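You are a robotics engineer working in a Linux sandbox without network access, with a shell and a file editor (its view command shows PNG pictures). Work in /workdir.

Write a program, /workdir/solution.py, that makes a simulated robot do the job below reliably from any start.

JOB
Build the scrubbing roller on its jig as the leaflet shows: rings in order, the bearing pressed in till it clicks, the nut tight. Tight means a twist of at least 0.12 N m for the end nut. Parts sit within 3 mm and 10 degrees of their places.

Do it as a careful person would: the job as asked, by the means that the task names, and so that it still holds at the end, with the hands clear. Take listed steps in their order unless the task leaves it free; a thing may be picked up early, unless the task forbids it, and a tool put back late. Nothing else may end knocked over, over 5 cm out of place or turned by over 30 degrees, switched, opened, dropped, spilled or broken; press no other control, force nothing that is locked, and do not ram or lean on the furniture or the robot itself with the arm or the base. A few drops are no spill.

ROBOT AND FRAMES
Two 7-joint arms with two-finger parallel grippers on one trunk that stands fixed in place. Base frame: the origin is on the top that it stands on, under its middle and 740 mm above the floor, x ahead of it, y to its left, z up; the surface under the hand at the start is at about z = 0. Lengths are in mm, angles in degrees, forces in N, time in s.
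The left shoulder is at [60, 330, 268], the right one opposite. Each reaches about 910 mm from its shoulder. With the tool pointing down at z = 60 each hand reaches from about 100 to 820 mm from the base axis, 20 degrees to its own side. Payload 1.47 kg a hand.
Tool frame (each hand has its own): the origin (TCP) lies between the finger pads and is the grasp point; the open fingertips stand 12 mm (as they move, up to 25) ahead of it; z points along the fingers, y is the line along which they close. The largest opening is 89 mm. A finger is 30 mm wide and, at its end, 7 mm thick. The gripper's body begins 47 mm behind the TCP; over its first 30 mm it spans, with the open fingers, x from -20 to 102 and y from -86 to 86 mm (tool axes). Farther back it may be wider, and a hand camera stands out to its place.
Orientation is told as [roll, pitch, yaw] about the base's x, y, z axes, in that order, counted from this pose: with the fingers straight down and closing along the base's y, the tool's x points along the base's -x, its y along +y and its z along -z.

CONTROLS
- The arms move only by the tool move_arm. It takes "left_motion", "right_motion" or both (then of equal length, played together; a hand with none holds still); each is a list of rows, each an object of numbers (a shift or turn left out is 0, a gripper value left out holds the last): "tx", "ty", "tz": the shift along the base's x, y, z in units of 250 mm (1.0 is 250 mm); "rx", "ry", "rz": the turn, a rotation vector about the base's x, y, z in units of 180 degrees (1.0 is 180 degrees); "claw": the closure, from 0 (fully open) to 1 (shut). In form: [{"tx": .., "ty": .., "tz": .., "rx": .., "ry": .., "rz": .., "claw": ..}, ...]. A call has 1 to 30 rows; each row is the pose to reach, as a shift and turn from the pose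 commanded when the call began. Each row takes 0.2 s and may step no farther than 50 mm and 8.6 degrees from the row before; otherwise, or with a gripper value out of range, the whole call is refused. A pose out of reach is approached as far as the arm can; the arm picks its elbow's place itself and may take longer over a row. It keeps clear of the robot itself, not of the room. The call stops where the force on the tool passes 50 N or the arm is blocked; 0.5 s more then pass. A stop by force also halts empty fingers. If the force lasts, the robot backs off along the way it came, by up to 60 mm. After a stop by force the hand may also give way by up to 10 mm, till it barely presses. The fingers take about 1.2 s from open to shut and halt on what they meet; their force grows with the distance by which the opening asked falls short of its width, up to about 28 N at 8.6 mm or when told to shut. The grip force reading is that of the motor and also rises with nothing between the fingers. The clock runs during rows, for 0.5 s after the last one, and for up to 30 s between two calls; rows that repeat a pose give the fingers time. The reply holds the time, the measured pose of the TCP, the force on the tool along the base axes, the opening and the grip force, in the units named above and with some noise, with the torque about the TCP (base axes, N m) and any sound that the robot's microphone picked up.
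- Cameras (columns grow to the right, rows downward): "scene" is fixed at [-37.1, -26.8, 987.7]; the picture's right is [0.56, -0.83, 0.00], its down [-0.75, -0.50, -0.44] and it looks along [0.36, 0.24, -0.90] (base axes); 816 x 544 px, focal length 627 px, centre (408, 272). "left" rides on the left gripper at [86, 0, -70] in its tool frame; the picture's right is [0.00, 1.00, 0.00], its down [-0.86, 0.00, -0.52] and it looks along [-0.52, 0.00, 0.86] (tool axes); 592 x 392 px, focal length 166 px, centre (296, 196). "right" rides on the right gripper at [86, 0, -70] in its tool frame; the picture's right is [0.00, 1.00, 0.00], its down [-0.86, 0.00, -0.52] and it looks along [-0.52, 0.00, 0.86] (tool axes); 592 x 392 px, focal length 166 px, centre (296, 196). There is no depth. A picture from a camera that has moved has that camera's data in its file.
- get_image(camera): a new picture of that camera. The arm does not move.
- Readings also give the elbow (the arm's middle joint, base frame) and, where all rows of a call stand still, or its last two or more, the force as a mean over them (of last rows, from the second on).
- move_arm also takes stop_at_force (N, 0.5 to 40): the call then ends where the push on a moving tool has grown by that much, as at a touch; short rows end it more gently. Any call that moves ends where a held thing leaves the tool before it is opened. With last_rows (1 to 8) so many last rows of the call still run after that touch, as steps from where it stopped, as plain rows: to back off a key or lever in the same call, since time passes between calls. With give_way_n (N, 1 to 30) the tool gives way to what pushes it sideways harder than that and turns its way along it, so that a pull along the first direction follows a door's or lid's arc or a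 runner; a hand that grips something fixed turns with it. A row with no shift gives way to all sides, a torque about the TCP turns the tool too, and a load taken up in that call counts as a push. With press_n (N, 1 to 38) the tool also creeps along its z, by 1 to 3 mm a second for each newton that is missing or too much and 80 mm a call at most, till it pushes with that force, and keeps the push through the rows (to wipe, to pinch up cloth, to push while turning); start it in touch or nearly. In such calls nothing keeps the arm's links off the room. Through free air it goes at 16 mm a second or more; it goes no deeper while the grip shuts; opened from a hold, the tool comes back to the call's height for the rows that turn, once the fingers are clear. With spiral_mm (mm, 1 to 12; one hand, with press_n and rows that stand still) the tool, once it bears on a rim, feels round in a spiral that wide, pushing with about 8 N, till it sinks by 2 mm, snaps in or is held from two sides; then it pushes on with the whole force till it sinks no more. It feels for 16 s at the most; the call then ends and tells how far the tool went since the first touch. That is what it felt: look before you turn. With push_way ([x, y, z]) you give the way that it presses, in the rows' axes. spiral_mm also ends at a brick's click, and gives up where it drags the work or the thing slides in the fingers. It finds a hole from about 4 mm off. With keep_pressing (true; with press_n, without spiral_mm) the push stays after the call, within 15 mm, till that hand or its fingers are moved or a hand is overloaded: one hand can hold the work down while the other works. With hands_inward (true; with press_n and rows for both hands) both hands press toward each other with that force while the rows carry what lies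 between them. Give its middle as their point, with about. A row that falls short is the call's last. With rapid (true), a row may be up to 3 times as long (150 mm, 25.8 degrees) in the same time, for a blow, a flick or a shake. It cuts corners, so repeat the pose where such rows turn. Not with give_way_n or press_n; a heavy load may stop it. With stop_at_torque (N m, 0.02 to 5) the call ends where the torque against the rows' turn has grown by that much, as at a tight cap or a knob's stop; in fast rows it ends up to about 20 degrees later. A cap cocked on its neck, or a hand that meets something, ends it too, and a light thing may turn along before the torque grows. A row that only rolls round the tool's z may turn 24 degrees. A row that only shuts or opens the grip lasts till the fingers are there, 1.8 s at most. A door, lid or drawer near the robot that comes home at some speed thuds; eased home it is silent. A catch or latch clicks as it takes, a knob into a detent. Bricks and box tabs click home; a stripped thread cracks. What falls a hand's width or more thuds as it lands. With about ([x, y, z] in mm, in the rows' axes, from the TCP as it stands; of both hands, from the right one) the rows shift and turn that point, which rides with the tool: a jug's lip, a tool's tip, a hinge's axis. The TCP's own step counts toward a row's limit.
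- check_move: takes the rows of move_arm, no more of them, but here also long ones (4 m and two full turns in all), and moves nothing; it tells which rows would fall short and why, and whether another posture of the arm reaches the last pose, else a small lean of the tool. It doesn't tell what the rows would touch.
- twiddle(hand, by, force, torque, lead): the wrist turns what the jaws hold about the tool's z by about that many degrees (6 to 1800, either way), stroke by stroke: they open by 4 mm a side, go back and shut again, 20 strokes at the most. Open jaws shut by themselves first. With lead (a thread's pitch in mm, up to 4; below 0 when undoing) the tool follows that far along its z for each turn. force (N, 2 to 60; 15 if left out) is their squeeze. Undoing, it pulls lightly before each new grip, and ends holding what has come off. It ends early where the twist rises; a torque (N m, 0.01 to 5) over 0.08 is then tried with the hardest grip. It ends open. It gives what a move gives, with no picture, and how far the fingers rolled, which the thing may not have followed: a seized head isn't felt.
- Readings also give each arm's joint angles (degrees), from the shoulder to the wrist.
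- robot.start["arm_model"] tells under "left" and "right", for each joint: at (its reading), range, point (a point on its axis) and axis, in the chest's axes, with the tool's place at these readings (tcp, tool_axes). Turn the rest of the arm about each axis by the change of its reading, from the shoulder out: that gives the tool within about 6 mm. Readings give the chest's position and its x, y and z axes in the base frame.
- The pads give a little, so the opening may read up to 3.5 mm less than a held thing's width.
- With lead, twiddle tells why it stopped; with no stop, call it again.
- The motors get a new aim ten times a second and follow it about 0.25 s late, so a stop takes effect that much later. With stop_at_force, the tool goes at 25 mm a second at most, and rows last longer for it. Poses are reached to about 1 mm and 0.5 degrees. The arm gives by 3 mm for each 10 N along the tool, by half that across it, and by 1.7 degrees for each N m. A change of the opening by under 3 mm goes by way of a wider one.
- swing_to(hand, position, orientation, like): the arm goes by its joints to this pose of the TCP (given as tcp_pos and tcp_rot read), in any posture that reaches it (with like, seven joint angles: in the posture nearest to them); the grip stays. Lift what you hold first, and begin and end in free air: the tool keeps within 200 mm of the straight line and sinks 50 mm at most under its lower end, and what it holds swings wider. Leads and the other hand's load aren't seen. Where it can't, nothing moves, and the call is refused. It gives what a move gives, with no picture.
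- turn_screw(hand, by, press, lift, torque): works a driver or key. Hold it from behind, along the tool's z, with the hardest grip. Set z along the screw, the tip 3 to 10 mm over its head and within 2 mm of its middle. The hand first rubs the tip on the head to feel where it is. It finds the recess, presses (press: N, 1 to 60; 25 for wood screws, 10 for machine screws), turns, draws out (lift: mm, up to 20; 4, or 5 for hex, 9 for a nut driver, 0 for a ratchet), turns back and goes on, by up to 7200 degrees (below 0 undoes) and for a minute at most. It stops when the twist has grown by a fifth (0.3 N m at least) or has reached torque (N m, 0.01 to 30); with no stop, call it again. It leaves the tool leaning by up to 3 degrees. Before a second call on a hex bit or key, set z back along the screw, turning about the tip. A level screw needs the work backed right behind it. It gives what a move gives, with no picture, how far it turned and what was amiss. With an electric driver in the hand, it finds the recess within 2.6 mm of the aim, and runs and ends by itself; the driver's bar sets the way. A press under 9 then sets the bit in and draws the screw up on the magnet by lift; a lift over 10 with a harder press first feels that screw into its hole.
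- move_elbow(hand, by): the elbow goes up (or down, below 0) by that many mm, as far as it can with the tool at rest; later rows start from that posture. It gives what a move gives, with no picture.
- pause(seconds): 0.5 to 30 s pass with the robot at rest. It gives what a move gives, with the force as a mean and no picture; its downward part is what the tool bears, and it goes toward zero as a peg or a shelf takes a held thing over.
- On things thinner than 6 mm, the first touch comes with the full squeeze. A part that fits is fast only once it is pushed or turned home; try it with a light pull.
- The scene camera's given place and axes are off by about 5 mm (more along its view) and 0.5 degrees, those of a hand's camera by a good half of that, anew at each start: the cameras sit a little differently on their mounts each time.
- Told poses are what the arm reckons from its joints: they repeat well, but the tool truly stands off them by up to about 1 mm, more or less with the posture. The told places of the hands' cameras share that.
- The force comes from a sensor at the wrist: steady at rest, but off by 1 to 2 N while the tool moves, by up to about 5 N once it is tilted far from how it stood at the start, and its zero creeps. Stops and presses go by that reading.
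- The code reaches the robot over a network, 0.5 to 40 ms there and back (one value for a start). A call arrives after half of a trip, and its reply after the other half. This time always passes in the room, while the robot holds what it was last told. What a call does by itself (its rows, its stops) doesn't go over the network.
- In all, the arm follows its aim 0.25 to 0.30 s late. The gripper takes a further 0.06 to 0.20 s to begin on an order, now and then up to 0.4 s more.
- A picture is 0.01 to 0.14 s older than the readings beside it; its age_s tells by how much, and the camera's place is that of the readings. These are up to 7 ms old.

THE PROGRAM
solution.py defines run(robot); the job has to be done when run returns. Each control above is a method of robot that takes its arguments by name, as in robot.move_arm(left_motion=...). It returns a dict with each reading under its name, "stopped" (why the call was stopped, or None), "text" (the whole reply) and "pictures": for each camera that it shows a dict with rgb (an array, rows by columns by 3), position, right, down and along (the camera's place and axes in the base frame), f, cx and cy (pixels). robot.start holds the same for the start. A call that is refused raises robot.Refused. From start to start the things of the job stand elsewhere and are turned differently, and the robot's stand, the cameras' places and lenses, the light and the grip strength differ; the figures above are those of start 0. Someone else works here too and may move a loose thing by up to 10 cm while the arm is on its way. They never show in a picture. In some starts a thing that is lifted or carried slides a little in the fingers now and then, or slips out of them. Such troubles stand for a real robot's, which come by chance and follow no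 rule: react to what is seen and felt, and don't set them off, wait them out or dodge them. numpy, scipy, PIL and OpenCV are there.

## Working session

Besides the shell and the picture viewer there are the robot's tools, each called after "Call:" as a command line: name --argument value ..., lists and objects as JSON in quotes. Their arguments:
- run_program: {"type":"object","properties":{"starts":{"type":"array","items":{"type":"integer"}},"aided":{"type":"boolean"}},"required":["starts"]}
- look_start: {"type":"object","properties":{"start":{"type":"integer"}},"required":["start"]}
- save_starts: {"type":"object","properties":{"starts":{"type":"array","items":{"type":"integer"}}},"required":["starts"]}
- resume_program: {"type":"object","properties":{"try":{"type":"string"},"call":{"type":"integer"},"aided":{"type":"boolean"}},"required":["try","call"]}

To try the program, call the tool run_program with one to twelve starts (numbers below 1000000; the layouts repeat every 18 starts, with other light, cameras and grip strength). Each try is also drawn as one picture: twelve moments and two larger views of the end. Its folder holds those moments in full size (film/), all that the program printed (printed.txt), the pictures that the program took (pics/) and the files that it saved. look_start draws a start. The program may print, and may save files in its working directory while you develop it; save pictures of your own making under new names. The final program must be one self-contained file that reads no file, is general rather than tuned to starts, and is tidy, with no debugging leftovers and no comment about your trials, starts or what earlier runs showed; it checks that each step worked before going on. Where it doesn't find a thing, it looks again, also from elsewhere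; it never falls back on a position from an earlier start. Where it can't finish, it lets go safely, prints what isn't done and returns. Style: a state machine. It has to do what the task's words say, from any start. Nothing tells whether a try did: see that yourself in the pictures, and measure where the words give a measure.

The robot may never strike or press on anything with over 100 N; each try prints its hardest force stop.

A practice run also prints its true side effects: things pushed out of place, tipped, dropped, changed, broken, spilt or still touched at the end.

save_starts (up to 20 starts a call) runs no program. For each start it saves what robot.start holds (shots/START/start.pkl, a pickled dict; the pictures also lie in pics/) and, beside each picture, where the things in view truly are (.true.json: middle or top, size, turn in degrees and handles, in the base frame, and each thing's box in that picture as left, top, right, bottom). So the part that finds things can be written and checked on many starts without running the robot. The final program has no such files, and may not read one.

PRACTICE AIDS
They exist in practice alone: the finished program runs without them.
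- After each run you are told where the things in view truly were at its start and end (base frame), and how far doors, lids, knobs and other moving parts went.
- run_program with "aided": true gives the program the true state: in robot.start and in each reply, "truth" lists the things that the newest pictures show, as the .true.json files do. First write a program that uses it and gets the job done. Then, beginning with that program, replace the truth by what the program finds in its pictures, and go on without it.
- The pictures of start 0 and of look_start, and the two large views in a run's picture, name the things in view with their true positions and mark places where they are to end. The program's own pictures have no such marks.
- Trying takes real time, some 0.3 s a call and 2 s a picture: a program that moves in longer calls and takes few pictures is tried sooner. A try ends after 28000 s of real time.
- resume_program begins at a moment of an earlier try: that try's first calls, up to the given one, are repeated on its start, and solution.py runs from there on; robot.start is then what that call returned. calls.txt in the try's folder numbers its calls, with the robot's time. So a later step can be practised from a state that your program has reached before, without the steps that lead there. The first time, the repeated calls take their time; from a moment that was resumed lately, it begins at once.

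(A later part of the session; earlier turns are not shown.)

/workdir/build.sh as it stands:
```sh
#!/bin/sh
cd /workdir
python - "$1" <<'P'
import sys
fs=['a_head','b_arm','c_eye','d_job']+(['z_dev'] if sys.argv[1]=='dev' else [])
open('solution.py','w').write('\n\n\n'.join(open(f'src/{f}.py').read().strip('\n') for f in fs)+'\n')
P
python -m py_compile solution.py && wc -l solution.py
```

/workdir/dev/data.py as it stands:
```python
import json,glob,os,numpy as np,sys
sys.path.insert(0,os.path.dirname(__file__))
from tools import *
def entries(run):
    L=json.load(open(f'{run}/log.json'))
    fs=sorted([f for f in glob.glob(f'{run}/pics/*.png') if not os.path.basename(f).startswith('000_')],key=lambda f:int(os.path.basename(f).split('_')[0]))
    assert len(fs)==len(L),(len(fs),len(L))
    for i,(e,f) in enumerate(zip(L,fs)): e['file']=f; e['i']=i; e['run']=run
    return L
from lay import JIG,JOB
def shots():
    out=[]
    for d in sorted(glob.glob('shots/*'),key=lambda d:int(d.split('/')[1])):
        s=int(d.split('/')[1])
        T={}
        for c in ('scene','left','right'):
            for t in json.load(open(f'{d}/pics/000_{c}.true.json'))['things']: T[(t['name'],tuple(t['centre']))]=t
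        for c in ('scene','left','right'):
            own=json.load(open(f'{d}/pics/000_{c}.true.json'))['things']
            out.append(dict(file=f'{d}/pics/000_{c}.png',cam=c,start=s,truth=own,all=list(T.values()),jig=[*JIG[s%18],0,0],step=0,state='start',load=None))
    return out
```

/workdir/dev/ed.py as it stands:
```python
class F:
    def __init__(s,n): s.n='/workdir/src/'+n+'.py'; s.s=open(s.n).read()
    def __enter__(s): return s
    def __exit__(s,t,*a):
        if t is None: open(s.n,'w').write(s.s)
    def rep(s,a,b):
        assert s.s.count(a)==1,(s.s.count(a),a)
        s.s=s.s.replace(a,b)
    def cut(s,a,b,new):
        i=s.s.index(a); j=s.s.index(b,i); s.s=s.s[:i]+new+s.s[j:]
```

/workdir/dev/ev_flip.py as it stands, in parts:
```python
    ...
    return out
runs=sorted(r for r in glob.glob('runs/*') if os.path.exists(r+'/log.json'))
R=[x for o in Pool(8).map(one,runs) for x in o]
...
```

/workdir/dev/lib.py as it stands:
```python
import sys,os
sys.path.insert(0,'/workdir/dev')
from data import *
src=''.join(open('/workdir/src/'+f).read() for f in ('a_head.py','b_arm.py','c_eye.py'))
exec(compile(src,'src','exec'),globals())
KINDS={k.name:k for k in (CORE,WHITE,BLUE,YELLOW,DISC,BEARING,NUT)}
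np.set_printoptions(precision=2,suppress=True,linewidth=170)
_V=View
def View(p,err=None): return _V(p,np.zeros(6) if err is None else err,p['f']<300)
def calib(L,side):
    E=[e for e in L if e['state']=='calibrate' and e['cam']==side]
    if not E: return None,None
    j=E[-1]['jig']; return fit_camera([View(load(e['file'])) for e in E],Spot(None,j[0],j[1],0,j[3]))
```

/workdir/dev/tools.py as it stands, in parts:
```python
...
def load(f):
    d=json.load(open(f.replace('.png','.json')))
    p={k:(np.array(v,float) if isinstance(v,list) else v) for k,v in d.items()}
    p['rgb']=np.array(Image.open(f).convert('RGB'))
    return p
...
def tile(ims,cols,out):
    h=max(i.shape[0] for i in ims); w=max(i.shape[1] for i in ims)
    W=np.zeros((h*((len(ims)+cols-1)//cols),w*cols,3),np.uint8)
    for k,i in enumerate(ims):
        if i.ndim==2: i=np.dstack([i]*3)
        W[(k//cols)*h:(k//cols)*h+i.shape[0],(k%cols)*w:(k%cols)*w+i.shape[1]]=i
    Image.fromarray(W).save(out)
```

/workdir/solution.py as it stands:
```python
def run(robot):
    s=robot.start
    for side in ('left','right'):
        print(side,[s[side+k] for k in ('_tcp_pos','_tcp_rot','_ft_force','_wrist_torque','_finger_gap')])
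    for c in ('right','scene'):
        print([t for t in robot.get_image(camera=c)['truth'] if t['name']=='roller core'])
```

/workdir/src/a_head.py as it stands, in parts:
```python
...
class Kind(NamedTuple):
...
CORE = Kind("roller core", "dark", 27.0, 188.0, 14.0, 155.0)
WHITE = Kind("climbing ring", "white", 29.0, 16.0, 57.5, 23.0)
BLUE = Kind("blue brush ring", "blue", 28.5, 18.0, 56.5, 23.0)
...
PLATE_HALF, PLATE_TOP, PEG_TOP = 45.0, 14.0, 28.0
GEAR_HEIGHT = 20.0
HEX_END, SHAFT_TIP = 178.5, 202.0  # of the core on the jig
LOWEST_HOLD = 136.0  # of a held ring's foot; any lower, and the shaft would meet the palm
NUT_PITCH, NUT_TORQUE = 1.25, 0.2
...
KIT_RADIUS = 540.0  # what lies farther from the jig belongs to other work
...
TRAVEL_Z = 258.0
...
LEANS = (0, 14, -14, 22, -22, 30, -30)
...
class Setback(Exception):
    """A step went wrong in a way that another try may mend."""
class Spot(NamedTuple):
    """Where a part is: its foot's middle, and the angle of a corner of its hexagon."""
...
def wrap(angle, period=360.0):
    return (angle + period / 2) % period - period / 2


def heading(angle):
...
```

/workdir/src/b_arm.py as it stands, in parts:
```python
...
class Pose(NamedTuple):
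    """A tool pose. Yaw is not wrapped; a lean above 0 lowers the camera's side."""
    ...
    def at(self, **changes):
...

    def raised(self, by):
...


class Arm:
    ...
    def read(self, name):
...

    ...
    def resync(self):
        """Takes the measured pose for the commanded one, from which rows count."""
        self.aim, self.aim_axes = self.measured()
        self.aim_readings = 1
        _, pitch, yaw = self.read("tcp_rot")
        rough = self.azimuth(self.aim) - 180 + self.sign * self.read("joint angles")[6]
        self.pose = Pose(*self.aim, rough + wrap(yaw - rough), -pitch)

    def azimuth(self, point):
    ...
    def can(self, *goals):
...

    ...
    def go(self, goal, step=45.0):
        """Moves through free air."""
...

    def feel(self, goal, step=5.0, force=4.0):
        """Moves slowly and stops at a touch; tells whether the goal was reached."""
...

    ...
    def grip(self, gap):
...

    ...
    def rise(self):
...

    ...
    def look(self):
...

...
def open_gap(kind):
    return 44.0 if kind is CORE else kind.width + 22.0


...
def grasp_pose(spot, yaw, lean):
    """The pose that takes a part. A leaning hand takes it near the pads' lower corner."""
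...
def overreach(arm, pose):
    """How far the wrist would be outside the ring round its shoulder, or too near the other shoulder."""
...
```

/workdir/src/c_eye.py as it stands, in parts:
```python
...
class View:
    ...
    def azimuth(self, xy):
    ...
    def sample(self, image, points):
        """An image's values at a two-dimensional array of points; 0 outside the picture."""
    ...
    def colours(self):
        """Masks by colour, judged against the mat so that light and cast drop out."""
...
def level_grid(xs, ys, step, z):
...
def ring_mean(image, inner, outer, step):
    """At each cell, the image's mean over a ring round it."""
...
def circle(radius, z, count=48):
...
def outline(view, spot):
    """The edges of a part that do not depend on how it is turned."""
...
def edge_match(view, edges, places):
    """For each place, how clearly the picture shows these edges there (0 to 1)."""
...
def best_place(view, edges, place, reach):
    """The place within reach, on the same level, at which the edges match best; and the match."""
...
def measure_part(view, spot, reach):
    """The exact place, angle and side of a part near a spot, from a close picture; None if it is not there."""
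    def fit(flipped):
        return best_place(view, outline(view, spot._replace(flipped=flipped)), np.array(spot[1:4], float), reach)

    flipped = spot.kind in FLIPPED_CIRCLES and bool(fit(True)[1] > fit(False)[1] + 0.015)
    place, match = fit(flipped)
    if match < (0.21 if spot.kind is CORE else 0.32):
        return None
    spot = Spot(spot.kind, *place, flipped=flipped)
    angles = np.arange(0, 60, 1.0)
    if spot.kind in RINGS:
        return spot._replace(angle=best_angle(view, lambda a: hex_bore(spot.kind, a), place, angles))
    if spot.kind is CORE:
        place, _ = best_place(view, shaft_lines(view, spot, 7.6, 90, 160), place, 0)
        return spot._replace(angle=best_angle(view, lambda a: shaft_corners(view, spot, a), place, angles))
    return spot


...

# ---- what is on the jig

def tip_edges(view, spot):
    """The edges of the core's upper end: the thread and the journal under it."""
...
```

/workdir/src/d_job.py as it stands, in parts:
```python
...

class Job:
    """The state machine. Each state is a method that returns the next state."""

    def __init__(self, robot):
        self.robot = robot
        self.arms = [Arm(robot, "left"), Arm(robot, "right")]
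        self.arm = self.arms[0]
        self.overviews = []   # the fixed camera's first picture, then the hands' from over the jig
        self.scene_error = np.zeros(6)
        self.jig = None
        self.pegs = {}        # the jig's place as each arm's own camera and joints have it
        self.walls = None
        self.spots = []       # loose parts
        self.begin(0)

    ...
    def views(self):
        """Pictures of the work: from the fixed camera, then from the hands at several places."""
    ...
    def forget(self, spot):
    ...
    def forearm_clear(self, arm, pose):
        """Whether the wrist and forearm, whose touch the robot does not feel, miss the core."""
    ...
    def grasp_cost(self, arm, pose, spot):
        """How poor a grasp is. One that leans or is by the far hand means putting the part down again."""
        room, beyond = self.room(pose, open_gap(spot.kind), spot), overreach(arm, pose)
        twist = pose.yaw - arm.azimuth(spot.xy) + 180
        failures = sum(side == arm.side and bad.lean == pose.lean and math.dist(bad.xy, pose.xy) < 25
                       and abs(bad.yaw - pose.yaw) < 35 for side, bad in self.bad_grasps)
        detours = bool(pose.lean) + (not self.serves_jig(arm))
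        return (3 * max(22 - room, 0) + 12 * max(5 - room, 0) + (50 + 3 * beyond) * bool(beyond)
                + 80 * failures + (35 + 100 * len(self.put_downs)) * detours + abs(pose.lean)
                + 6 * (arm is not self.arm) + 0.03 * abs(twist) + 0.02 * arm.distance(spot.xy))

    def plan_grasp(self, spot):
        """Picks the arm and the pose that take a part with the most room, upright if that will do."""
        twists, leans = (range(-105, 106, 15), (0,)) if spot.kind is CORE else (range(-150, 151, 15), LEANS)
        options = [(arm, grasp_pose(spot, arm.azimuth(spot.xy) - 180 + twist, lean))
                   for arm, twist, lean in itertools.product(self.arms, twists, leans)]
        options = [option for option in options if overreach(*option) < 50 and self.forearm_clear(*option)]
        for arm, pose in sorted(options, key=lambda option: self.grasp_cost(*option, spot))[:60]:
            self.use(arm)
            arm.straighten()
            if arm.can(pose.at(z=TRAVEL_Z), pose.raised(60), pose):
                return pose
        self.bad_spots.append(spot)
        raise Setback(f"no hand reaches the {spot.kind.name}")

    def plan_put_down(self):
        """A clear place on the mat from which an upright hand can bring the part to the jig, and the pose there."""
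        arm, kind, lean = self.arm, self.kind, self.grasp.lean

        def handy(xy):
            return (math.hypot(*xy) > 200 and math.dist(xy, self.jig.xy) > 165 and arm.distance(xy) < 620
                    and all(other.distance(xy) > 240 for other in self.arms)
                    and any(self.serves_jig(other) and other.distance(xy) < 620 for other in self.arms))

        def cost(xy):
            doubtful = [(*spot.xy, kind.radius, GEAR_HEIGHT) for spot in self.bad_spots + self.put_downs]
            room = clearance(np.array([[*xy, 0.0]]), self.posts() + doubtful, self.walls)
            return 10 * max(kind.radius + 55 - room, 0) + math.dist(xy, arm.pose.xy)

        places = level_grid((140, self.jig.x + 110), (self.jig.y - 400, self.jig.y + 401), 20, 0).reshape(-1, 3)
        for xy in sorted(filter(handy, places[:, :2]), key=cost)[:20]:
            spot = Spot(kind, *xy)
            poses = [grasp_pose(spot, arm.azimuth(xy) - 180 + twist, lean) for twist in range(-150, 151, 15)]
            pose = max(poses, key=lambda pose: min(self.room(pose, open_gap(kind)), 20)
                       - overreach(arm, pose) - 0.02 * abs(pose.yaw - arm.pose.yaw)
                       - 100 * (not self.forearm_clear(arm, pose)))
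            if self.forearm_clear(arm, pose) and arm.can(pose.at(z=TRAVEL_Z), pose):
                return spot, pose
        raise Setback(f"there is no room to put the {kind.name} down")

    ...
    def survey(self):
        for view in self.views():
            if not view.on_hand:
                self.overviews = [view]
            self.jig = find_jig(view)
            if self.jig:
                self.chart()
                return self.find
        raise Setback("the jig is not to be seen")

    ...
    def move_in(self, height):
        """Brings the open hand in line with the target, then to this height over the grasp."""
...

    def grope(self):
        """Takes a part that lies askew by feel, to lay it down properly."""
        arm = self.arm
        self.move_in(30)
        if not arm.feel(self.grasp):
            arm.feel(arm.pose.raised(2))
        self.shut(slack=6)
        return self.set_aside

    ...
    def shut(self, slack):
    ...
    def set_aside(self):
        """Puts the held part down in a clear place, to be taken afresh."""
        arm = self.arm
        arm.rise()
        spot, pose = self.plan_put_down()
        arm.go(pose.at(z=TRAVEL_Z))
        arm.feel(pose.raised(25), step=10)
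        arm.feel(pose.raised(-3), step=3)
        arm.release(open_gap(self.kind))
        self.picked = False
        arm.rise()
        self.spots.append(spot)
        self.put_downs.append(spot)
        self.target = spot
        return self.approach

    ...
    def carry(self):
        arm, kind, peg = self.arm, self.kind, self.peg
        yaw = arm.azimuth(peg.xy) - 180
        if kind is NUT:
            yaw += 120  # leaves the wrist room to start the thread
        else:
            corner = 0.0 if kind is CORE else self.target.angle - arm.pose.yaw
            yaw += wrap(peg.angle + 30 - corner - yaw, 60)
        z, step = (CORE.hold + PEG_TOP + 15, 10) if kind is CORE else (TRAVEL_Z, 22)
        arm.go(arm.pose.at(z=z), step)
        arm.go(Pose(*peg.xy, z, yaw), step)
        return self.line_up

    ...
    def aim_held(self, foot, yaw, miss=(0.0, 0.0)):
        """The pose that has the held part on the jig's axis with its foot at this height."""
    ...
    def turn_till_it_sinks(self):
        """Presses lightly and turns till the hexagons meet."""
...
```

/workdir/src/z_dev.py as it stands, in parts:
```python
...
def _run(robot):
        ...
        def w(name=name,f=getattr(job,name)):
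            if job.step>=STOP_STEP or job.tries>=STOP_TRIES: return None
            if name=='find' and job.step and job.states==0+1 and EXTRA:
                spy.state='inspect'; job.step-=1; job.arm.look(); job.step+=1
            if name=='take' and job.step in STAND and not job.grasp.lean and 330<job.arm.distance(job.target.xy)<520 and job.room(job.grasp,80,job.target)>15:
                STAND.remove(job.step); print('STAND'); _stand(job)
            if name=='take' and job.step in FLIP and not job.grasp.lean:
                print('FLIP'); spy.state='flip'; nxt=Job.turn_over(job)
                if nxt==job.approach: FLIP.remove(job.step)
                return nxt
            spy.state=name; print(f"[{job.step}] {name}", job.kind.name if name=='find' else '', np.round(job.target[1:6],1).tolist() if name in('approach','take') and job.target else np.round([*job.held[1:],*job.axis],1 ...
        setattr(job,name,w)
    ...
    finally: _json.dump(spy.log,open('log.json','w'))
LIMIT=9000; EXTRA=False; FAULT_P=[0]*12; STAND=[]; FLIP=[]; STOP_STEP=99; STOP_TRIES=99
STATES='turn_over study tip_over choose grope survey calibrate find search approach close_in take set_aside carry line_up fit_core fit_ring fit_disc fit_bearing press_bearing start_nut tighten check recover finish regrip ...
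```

Call:
resume_program --try "035_start1025" --call 59 --aided true

```text
start 1025: the program ran to its end; ended at 139 s after 2 calls; force stops 0; side effects: roller core is still touched; picture: runs/038_start1025/film.png
truly, at the start (base frame, mm): roller core middle [434.0, -25.0, 94.0], turned -55.0 degrees; climbing ring middle [327.0, 542.0, 8.0], turned 178.0 degrees; blue brush ring middle [224.0, 112.0, 9.0], turned -105.0 degrees; yellow brush ring middle [392.0, 292.0, 9.0], turned -56.0 degrees; blue brush ring middle [231.0, 372.0, 9.0], turned -33.0 degrees; blue brush ring middle [461.0, -127.0, 9.0], turned 121.0 degrees; yellow brush ring middle [269.0, -136.0, 9.0], turned 32.0 degrees; blue brush ring middle [458.0, 195.0, 9.0], turned 30.0 degrees; climbing ring middle [227.0, 226.0, 8.0], turned 154.0 degrees; end disc middle [314.0, 432.0, 8.0], turned 72.0 degrees; roller bearing middle [240.0, 298.0, 4.0], turned 11.0 degrees; end nut middle [501.0, 84.0, 8.0], turned -26.0 degrees; carton of backwash hose middle [655.0, 600.0, 40.0], turned -92.0 degrees; roller leaflet middle [652.0, 172.0, 133.0], turned -94.0 degrees; carton of skimmer baskets middle [655.0, -250.0, 70.0], turned -94.0 degrees
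truly, at the end (base frame, mm): roller core middle [360.0, 136.0, 111.0], turned -91.0 degrees; climbing ring middle [327.0, 542.0, 8.0], turned 178.0 degrees; blue brush ring middle [224.0, 112.0, 9.0], turned -105.0 degrees; yellow brush ring middle [392.0, 292.0, 9.0], turned -56.0 degrees; blue brush ring middle [231.0, 372.0, 9.0], turned -33.0 degrees; blue brush ring middle [461.0, -127.0, 9.0], turned 121.0 degrees; yellow brush ring middle [269.0, -136.0, 9.0], turned 32.0 degrees; blue brush ring middle [458.0, 195.0, 9.0], turned 30.0 degrees; climbing ring middle [227.0, 226.0, 8.0], turned 154.0 degrees; end disc middle [314.0, 432.0, 8.0], turned 72.0 degrees; roller bearing middle [240.0, 298.0, 4.0], turned 11.0 degrees; end nut middle [501.0, 84.0, 8.0], turned -26.0 degrees; roller leaflet middle [652.0, 172.0, 133.0], turned -94.0 degrees; valve rotor middle [290.0, 840.0, 50.0], turned -60.0 degrees; thrust collar middle [235.0, 938.0, 4.0], turned -90.0 degrees
left [[174.0, 639.7, 329.5], [-0.1, 0.1, -110.1], [0.4, 0.1, -0.1], [0.0, 0.05, 0.01], 60.0]
right [[352.9, 147.0, 198.6], [1.6, 0.2, -150.2], [1.8, -4.0, 0.7], [-0.62, -0.42, 0.02], 14.8]
[{'name': 'roller core', 'centre': [360.0, 136.0, 111.0], 'size': [54.0, 54.0, 188.0], 'yaw': -91.0, 'tilt': 11, 'foot_top_z': [12.0, 210.0]}]
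[{'name': 'roller core', 'centre': [360.0, 136.0, 111.0], 'size': [54.0, 54.0, 188.0], 'yaw': -91.0, 'tilt': 11, 'foot_top_z': [12.0, 210.0]}]
```

```bash
cd /workdir && sed -n 112,140p runs/035_start1025/calls.txt | tr '\n' ';'; cat > /tmp/n4.py <<'E'
import sys; sys.path.insert(0,'dev')
from lib import *
ims=[]
for n in (116,121,134):
    p=load(f'runs/035_start1025/pics/{n:03d}_right.png'); print(n,p['position'],p['right'])
    ims.append(np.ascontiguousarray(p['rgb'][:392,130:460]))
f=sorted(glob.glob('runs/035_start1026/pics/*t.png'))
for n in f[14:22]: print(n[-13:],load(n)['position'])
tile(ims,3,'/tmp/n1.png')
E
python /tmp/n4.py
```

```text
112 205.9 s move_arm;113 210.6 s move_arm;114 211.4 s move_arm;115 212.9 s move_arm;116 219.1 s move_arm;117 219.9 s move_arm;118 219.9 s get_image;119 224.3 s move_arm;120 224.4 s get_image;121 226.7 s move_arm;122 226.7 s get_image;123 229.1 s move_arm;124 229.1 s get_image;125 233.7 s move_arm;126 233.7 s get_image;127 235.2 s move_arm;128 235.2 s get_image;129 237.6 s move_arm;130 237.6 s get_image;131 238.7 s move_arm;132 243.7 s move_arm;133 243.7 s get_image;134 246.7 s move_arm;135 246.7 s get_image;136 247.1 s check_move;137 248.2 s move_arm;138 250.7 s move_arm;139 250.7 s get_image;140 251.0 s check_move;116 [443.1 147.1 225. ] [ 0.39 -0.92 -0.  ]
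121 [426.6 192.  267.7] [ 0.5  -0.87  0.01]
134 [437.8 146.6 328.4] [-0.02 -1.    0.  ]
059_right.png [448.9 159.4 326.9]
063_right.png [447.5 155.2 294.5]
065_right.png [449.7 154.2 224.6]
070_right.png [349.3 286.2 268. ]
082_right.png [259.1  56.8 327.4]
084_right.png [258.6  56.7 294.1]
088_right.png [217.   67.8 224.4]
093_right.png [349.2 286.2 267.3]
```

View /tmp/n1.png

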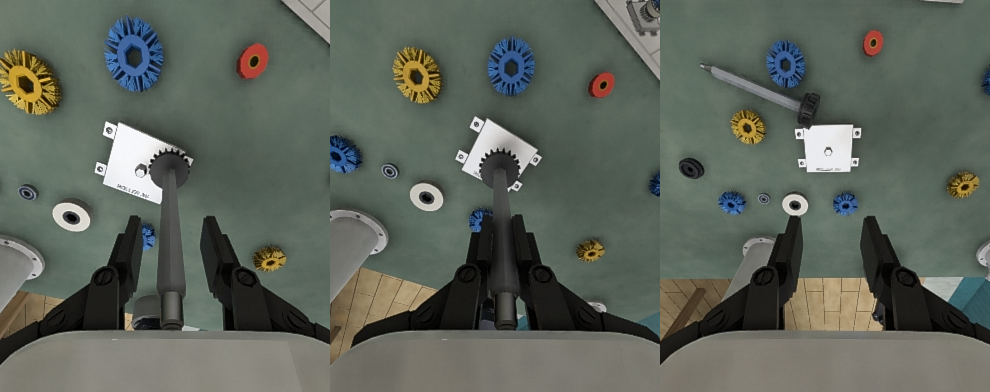

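```bash
cd /workdir && cat > /tmp/n5.py <<'E'
import sys; sys.path.insert(0,'dev')
from lib import *
from multiprocessing import Pool
def tips(v,sp):
    zs=np.arange(-40,16,1.0); pl=np.array([[sp.x,sp.y,sp.z+z] for z in zs])
    m=edge_match(v,tip_edges(v,sp),pl); return zs[m.argmax()],round(float(m.max()),2)
def ev(v,sp):
    pl,m=best_place(v,outline(v,sp),np.array(sp[1:4],float),9)
    g=edge_match(v,circle(24,20),pl[None])[0]
    return round(float(m),2),round(float(g),2),round(math.dist(pl[:2],sp.xy),1),tips(v,sp)
def one(run):
    try: L=entries(run)
    except Exception: return []
    o=[]
    for e in L:
        if e['step']==0 and e['state']=='line_up':
            try: err=calib(L,e['cam'])[0]
            except Exception: err=None
            o.append(ev(View(load(e['file']),err),Spot(CORE,e['tcp'][0],e['tcp'][1],e['tcp'][2]-155)))
    return o
R=[x for o in Pool(8).map(one,sorted(r for r in glob.glob('runs/02[0-9]*') if os.path.exists(r+'/log.json'))) for x in o]
print(sorted(R,key=lambda r:r[1]))
for f in ('035_start1025/pics/078','035_start1025/pics/121','035_start1026/pics/070','035_start1026/pics/093'):
    p=load(f'runs/{f}_right.png'); v=View(p); y=np.array(p['right']); x=np.cross(y,[0,0,-1]); t=p['position']-86*x+[0,0,-70]
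    print(f,t,ev(v,Spot(CORE,t[0],t[1],t[2]-155)))
E
python /tmp/n5.py
```

```text
[(0.34, 0.39, 11.7, (np.float64(-38.0), 0.4)), (0.41, 0.4, 2.0, (np.float64(-5.0), 0.52)), (0.38, 0.42, 1.8, (np.float64(-10.0), 0.45)), (0.39, 0.43, 1.3, (np.float64(1.0), 0.55)), (0.39, 0.43, 1.4, (np.float64(1.0), 0.48)), (0.4, 0.44, 4.8, (np.float64(-12.0), 0.4)), (0.39, 0.44, 1.4, (np.float64(0.0), 0.49)), (0.37, 0.44, 1.0, (np.float64(-11.0), 0.42)), (0.39, 0.45, 2.8, (np.float64(-1.0), 0.43)), (0.39, 0.45, 5.3, (np.float64(2.0), 0.59)), (0.41, 0.45, 0.8, (np.float64(-7.0), 0.44)), (0.39, 0.46, 2.0, (np.float64(1.0), 0.5)), (0.4, 0.46, 0.6, (np.float64(1.0), 0.45)), (0.42, 0.47, 0.6, (np.float64(-1.0), 0.46)), (0.4, 0.47, 0.4, (np.float64(-10.0), 0.42)), (0.43, 0.47, 1.1, (np.float64(0.0), 0.53)), (0.41, 0.47, 1.5, (np.float64(2.0), 0.51)), (0.4, 0.48, 3.3, (np.float64(-11.0), 0.41)), (0.41, 0.48, 1.4, (np.float64(-9.0), 0.46)), (0.42, 0.48, 0.8, (np.float64(0.0), 0.5)), (0.4, 0.48, 4.0, (np.float64(1.0), 0.41)), (0.45, 0.48, 1.1, (np.float64(-9.0), 0.42)), (0.4, 0.49, 3.2, (np.float64(0.0), 0.45)), (0.45, 0.49, 1.8, (np.float64(-11.0), 0.44)), (0.42, 0.49, 3.0, (np.float64(1.0), 0.46)), (0.42, 0.49, 0.2, (np.float64(2.0), 0.57)), (0.43, 0.49, 1.3, (np.float64(-11.0), 0.43)), (0.44, 0.49, 0.7, (np.float64(-12.0), 0.42)), (0.46, 0.5, 0.4, (np.float64(2.0), 0.56)), (0.45, 0.5, 1.6, (np.float64(2.0), 0.48)), (0.41, 0.5, 5.1, (np.float64(1.0), 0.39)), (0.41, 0.5, 0.2, (np.float64(-10.0), 0.45)), (0.47, 0.51, 0.9, (np.float64(-10.0), 0.44)), (0.44, 0.51, 1.0, (np.float64(1.0), 0.53)), (0.47, 0.51, 0.6, (np.float64(-6.0), 0.47)), (0.48, 0.54, 0.3, (np.float64(0.0), 0.58))]
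035_start1025/pics/078 [352.79 148.11 198.3 ] (0.24, 0.23, 6.8, (np.float64(2.0), 0.23))
035_start1025/pics/121 [351.96 149.28 197.7 ] (0.31, 0.32, 6.1, (np.float64(-2.0), 0.31))
035_start1026/pics/070 [348.43 200.2  198.  ] (0.4, 0.48, 4.4, (np.float64(-15.0), 0.38))
035_start1026/pics/093 [348.55 200.2  197.3 ] (0.38, 0.5, 2.6, (np.float64(-16.0), 0.37))
```

```bash
cd /workdir && cat > /tmp/e.py <<'E'
import sys; sys.path.insert(0,'dev')
from ed import F
with F('a_head') as f:
    f.rep('''WHITE = Kind(''','''FALLEN_CORE = Kind("roller core", "dark", 8.0, 18.0, 14.0, 26.5)  # the piece of its shaft by which it is raised
WHITE = Kind(''')
    f.rep('''GEAR_HEIGHT = 20.0
''','''GEAR_HEIGHT = 20.0
FALLEN_SLOPE, FALLEN_HOLD = 7.8, 145.0  # a fallen core's slope, and how far from its foot it is taken
''')
with F('b_arm') as f:
    f.rep('''        _, pitch, yaw = self.read("tcp_rot")
        rough = self.azimuth(self.aim) - 180 + self.sign * self.read("joint angles")[6]
        self.pose = Pose(*self.aim, rough + wrap(yaw - rough), -pitch)
''','''        x, y, z = self.aim_axes.T
        yaw, lean = np.degrees(np.arctan2([-y[0], -x[2]], [y[1], -z[2]]))
        rough = self.azimuth(self.aim) - 180 + self.sign * self.read("joint angles")[6]
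        self.pose = Pose(*self.aim, rough + wrap(yaw - rough), lean)
''')
    f.rep("return 44.0 if kind is CORE else","return 44.0 if kind in (CORE, FALLEN_CORE) else")
with F('c_eye') as f:
    f.rep("(0.21 if spot.kind is CORE else 0.32)","(0.32 if spot.kind is not CORE else 0.29 if spot.z else 0.21)")
    f.rep('''# ---- what is on the jig
''','''def find_fallen_core(view, jig):
    """Where to take a core that lies on the mat, with the angle from its foot to its tip; None if none shows."""
    step = 3.0
    grid = level_grid((-40, 640), (jig.y - KIT_RADIUS, jig.y + KIT_RADIUS), step, CORE.radius)
    dark, mat = (view.sample(view.colours[name], grid) for name in ("dark", "mat"))
    likeness = ring_mean(dark, 0, 9, step) * ring_mean(mat, 38, 48, step)
    gears = grid.reshape(-1, 3)[np.argsort(-likeness, axis=None)[:600]]

    def share(colour, angle, alongs, acrosses):
        points = [[*(along * heading(angle) + across * heading(angle + 90)), -along * slope]
                  for along in alongs for across in acrosses]
        return view.sample(view.colours[colour], gears[:, None] + points).mean(axis=1)

    slope, angles, shaft = math.tan(math.radians(FALLEN_SLOPE)), np.arange(0, 360, 2.0), range(45, 160, 16)
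    scores = np.array([share("grey", angle, shaft, (-4, 0, 4)) * share("dark", angle, (-6, 0, 6), range(-21, 22, 7))
                       * (1 + share("mat", angle, shaft, (-16, 16))) * (1 - share("grey", angle, shaft, (-16, 16)))
                       for angle in angles]) / 2
    turn, gear = np.unravel_index(scores.argmax(), scores.shape)
    if scores.max() < 0.55:
        return None
    hold = gears[gear, :2] + (FALLEN_HOLD - GEAR_HEIGHT / 2) * heading(angles[turn])
    return Spot(FALLEN_CORE, *hold, angle=angles[turn])


# ---- what is on the jig
''')
with F('d_job') as f:
    f.rep('''        twists, leans = (range(-105, 106, 15), (0,)) if spot.kind is CORE else (range(-150, 151, 15), LEANS)
        options = [(arm, grasp_pose(spot, arm.azimuth(spot.xy) - 180 + twist, lean))
                   for arm, twist, lean in itertools.product(self.arms, twists, leans)]
''','''        options = [(arm, grasp_pose(spot, arm.azimuth(spot.xy) - 180 + twist, lean))
                   for arm in self.arms for twist, lean in twists_and_leans(arm, spot)]
''')
    f.rep('''class Job:
''','''def twists_and_leans(arm, spot):
    """The ways in which an arm may take a part: twists from the middle of its last joint, each with a lean."""
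    if spot.kind is FALLEN_CORE:  # the jaws across its shaft, the wrist over its tip
        twist = wrap(spot.angle + 180 - arm.azimuth(spot.xy))
        ways = [(twist, lean) for lean in (-55, -40, -25, -10)] + [(wrap(twist + 180), lean) for lean in (25, 10)]
        return [way for way in ways if abs(way[0]) < 160]
    if spot.kind is CORE:
        return [(twist, 0) for twist in range(-105, 106, 15)]
    return list(itertools.product(range(-150, 151, 15), LEANS))


class Job:
''')
    f.rep('''        return (3 * max(22 - room, 0) + 12 * max(5 - room, 0) + (50 + 3 * beyond) * bool(beyond)
                + 80 * failures + (35 + 100 * len(self.put_downs)) * detours + abs(pose.lean)
''','''        lean = 55 - abs(pose.lean) if spot.kind is FALLEN_CORE else abs(pose.lean)
        return (3 * max(22 - room, 0) + 12 * max(5 - room, 0) + (50 + 3 * beyond) * bool(beyond)
                + 80 * failures + (35 + 100 * len(self.put_downs)) * detours + lean
''')
    f.cut('''            pose = max(poses, key=lambda pose: min(self.room(pose, open_gap(kind)), 20)
                       - overreach''','''        raise Setback(f"there is no room''','''            poses = [pose for pose in poses if overreach(arm, pose) < 20 and self.forearm_clear(arm, pose)]
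            for pose in sorted(poses, key=awkwardness)[:8]:
                if self.room(pose, open_gap(kind)) > 5 and arm.can(pose.at(z=TRAVEL_Z), pose):
                    return spot, pose
''')
    f.rep('''        places = level_grid((140''','''        def awkwardness(pose):
            room = min(self.room(pose, open_gap(kind)), 20)
            return overreach(arm, pose) - room + 0.02 * abs(pose.yaw - arm.pose.yaw)

        places = level_grid((140''')
    f.rep('''        for view in self.views():
            if any(spot.kind is self.kind and not''','''        for view in self.views():
            self.target = find_fallen_core(view, self.jig) if self.kind is CORE else None
            if self.target:
                return self.raise_core
            if any(spot.kind is self.kind and not''')
    f.rep('''    def grope(self):
''','''    def raise_core(self):
        """Takes the fallen core by its shaft, to stand it up in a clear place."""
        self.spots = [spot for spot in self.spots if spot.kind is not CORE]
        self.grasp = self.plan_grasp(self.target)
        arm, planned = self.arm, self.target
        arm.grip(open_gap(CORE))
        arm.go(self.grasp.at(z=TRAVEL_Z, lean=0))
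        self.target = find_fallen_core(arm.look(), self.jig) or planned
        if math.dist(self.target.xy, planned.xy) > 15:
            return self.raise_core
        self.grasp = self.grasp.at(yaw=self.grasp.yaw + wrap(self.target.angle - planned.angle))
        arm.go(self.grasp.at(z=TRAVEL_Z))
        self.move_in(0)
        self.shut(slack=3.5)
        self.grasp = self.grasp.at(lean=self.grasp.lean - math.copysign(90 + FALLEN_SLOPE, self.grasp.lean))
        return self.set_aside

    def grope(self):
''')
    f.rep("arm.feel(pose.raised(-3), step=3)","arm.feel(pose.raised(-20), step=3)")
    f.rep("(CORE.hold + PEG_TOP + 15, 10) if","(CORE.hold + PEG_TOP + 34, 10) if")
    f.rep('''        arm = self.arm
        arm.feel(self.aim_held(PEG_TOP + 6, arm.pose.yaw))
        arm.feel(self.aim_held(self.seat - 8, arm.pose.yaw), step=3)
        if self.foot > self.seat + 8:
            self.turn_till_it_sinks()
            arm.feel(arm.pose.raised(-20), step=3)
''','''        """Puts the core on the peg. Since it may have slid in the fingers, any doubt is settled by turning it."""
        arm = self.arm
        arm.feel(self.aim_held(self.foot, arm.pose.yaw))
        arm.feel(self.aim_held(self.seat - 20, arm.pose.yaw), step=3)
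        if abs(self.foot - self.seat) > 5 or self.tries:
            self.turn_till_it_sinks()
            arm.feel(arm.pose.raised(-20), step=3)
        if self.foot > PEG_TOP - 3:
            raise Setback("the roller core does not go down on the peg")
''')
with F('z_dev') as f:
    f.rep("STATES='","STATES='raise_core ")
    f.rep('''            if name=='take' and job.step in FLIP''','''            if name=='take' and job.step==0 and KNOCK:
                KNOCK.pop(); print('KNOCK'); a=job.arm; a.rise(); a.grip(0); d=heading(R.uniform(0,360)); p=Pose(*(job.target.xy-45*d),190,a.pose.yaw)
                a.go(p.at(z=TRAVEL_Z)); a.go(p); a.go(Pose(*(job.target.xy+60*d),190,p.yaw),12); a.rise(); a.grip(44); job.forget(job.target); raise Setback('KNOCKED')
            if name=='take' and job.step in FLIP''')
    f.rep("FLIP=[];","FLIP=[]; KNOCK=[];")
    f.rep("if name in('approach','take')","if name in('approach','take','raise_core')")
E
python /tmp/e.py && cat > /tmp/n6.py <<'E'
import sys,time; sys.path.insert(0,'dev')
src_patch=True
from lib import *
import re
code=src[src.index('def find_fallen_core'):src.index('# ---- what is on the jig')].replace('if scores.max() < 0.55:','global S; S=scores.max()\n    if False:')
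exec(code)
jig=Spot(None,350,150)
for f in sorted(glob.glob('runs/035_start1025/pics/*.png'))[:70]:
    t=time.time(); s=find_fallen_core(View(load(f)),jig); print(os.path.basename(f)[:5],'%.2f'%S,np.round([s.x,s.y,s.angle]) if S>0.3 else '',end='; ')
print(time.time()-t)
E
python /tmp/n6.py
```

```text
000_l 0.64 [ 450. -134.  278.]; 000_r 0.36 [346. 547.  80.]; 000_s 0.65 [557. -32. 358.]; 005_s 0.66 [557. -32. 358.]; 009_l 0.42 [246. 222. 268.]; 012_l 0.41 [346. 511.  80.]; 016_l 1.00 [ 528. -105.  320.]; 019_l 0.97 [516. -93. 320.]; 024_l 0.34 [-30. -91. 232.]; 027_l 0.47 [380. 185. 108.]; 035_r 0.63 [ 457. -148.  280.]; 038_r 0.63 [ 457. -139.  280.]; 042_r 0.33 [ 98. 389. 104.]; 045_r 0.49 [237. 314.  96.]; 050_r 1.00 [ 519. -106.  314.]; 053_r 0.97 [ 510. -100.  314.]; 062_r 0.68 [ 343. -124.  224.]; 067_r 0.64 [ 343. -108.  220.]; 069_r 0.86 [ 337. -114.  220.]; 073_r 0.69 [ 401. -143.  252.]; 078_r 0.37 [ 156. -136.  244.]; 095_r 0.74 [440.  -5. 298.]; 105_r 0.39 [295.  17. 226.]; 108_r 0.34 [285.  66.  34.]; 112_r 0.51 [324.  80.  26.]; 114_r 0.47 [308.  81.  32.]; 116_r 0.48 [253.  62. 200.]; 121_r 0.33 [299. 111.  58.]; 134_r 0.98 [468. 297.  66.]; 143_s 0.94 [479. 302.  68.]; 145_r 0.73 [471. 298.  70.]; 147_r 0.34 [ 115. -318.  300.]; 149_r 0.33 [ 28.  24. 140.]; 152_r 0.39 [239. 294.  94.]; 154_r 0.37 [237. 293.  96.]; 156_r 0.34 [ 117. -238.  286.]; 159_l 0.91 [471. 313.  70.]; 162_l 0.84 [474. 316.  70.]; 166_l 0.84 [470. 311.  68.]; 170_l 0.87 [471. 309.  66.]; 172_l 0.84 [470. 311.  68.]; 175_l 0.93 [470. 314.  72.]; 179_l 0.82 [470. 308.  68.]; 181_s 0.94 [479. 302.  68.]; 183_l 0.84 [468. 307.  70.]; 185_l 0.90 [476. 314.  68.]; 187_l 0.96 [467. 305.  68.]; 190_l 0.95 [467. 308.  68.]; 192_l 0.37 [354. 571.  20.]; 194_l 0.69 [468. 304.  70.]; 197_r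 0.86 [471. 295.  70.]; 199_r 0.34 [  82. -286.  154.]; 202_r 0.33 [362.  49. 248.]; 204_r 0.34 [239. 297.  94.]; 206_r 0.37 [237. 293.  96.]; 208_r 0.35 [ 117. -244.  286.]; 210_r 0.32 [  58. -386.  190.]; 212_s 0.94 [479. 302.  68.]; 214_r 0.80 [471. 295.  70.]; 216_r 0.34 [ 115. -318.  300.]; 218_r 0.33 [ 31.  24. 138.]; 220_r 0.36 [239. 294.  94.]; 222_r 0.38 [239. 294.  94.]; 225_r 0.32 [  59. -388.  192.]; 228_l 0.85 [468. 307.  70.]; 230_l 0.85 [474. 319.  70.]; 232_l 0.95 [467. 305.  68.]; 234_l 0.93 [467. 308.  68.]; 237_l 0.37 [355. 567.  18.]; 239_l 0.71 [468. 307.  70.]; 0.49155688285827637
```

```bash
cd /workdir && cat > /tmp/e.py <<'E'
import sys; sys.path.insert(0,'dev')
from ed import F
with F('c_eye') as f:
    f.rep('''    turn, gear = np.unravel_index(scores.argmax(), scores.shape)
    if scores.max() < 0.55:
''','''    scores *= np.abs(wrap(angles[:, None] - [view.azimuth(gear) for gear in gears])) > 25  # or it may be standing
    turn, gear = np.unravel_index(scores.argmax(), scores.shape)
    if scores.max() < 0.62:
''')
with F('d_job') as f:
    f.rep('''        self.target = find_fallen_core(arm.look(), self.jig) or planned
''','''        self.target = find_fallen_core(arm.look(), self.jig)
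        if self.target is None:
            raise Setback("the fallen core is not under the hand")
''')
E
python /tmp/e.py; sed -i "s/if scores.max() < 0.55:/if scores.max() < 0.62:/; s/\[:70\]/[:36]/" /tmp/n6.py; python /tmp/n6.py;  ./build.sh dev; sed -i 's/KNOCK=\[\]; STOP_STEP=99; STOP_TRIES=99/KNOCK=[1]; STOP_STEP=1; STOP_TRIES=5/' solution.py; grep -c "KNOCK=\[1\]" solution.py
```

```text
000_l 0.27 ; 000_r 0.29 ; 000_s 0.28 ; 005_s 0.28 ; 009_l 0.42 [246. 222. 268.]; 012_l 0.41 [346. 511.  80.]; 016_l 0.44 [436. -39. 146.]; 019_l 0.33 [418. -17. 262.]; 024_l 0.30 ; 027_l 0.47 [380. 185. 108.]; 035_r 0.42 [ 451. -100.   98.]; 038_r 0.40 [396. 164.  82.]; 042_r 0.33 [ 98. 389. 104.]; 045_r 0.49 [237. 314.  96.]; 050_r 0.40 [436. -30. 138.]; 053_r 0.38 [359. 190. 210.]; 062_r 0.30 ; 067_r 0.31 [ 331. -101.  206.]; 069_r 0.30 ; 073_r 0.63 [422. -82.  68.]; 078_r 0.35 [255.  66. 202.]; 095_r 0.28 ; 105_r 0.29 ; 108_r 0.34 [285.  66.  34.]; 112_r 0.51 [324.  80.  26.]; 114_r 0.47 [308.  81.  32.]; 116_r 0.45 [316.  87.  22.]; 121_r 0.33 [299. 111.  58.]; 134_r 0.98 [468. 297.  66.]; 143_s 0.94 [479. 302.  68.]; 145_r 0.73 [471. 298.  70.]; 147_r 0.34 [ 115. -318.  300.]; 149_r 0.33 [ 28.  24. 140.]; 152_r 0.34 [  92. -376.  230.]; 154_r 0.31 [227. 199. 156.]; 156_r 0.34 [ 117. -238.  286.]; 0.5282011032104492
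1567 solution.py
1
```

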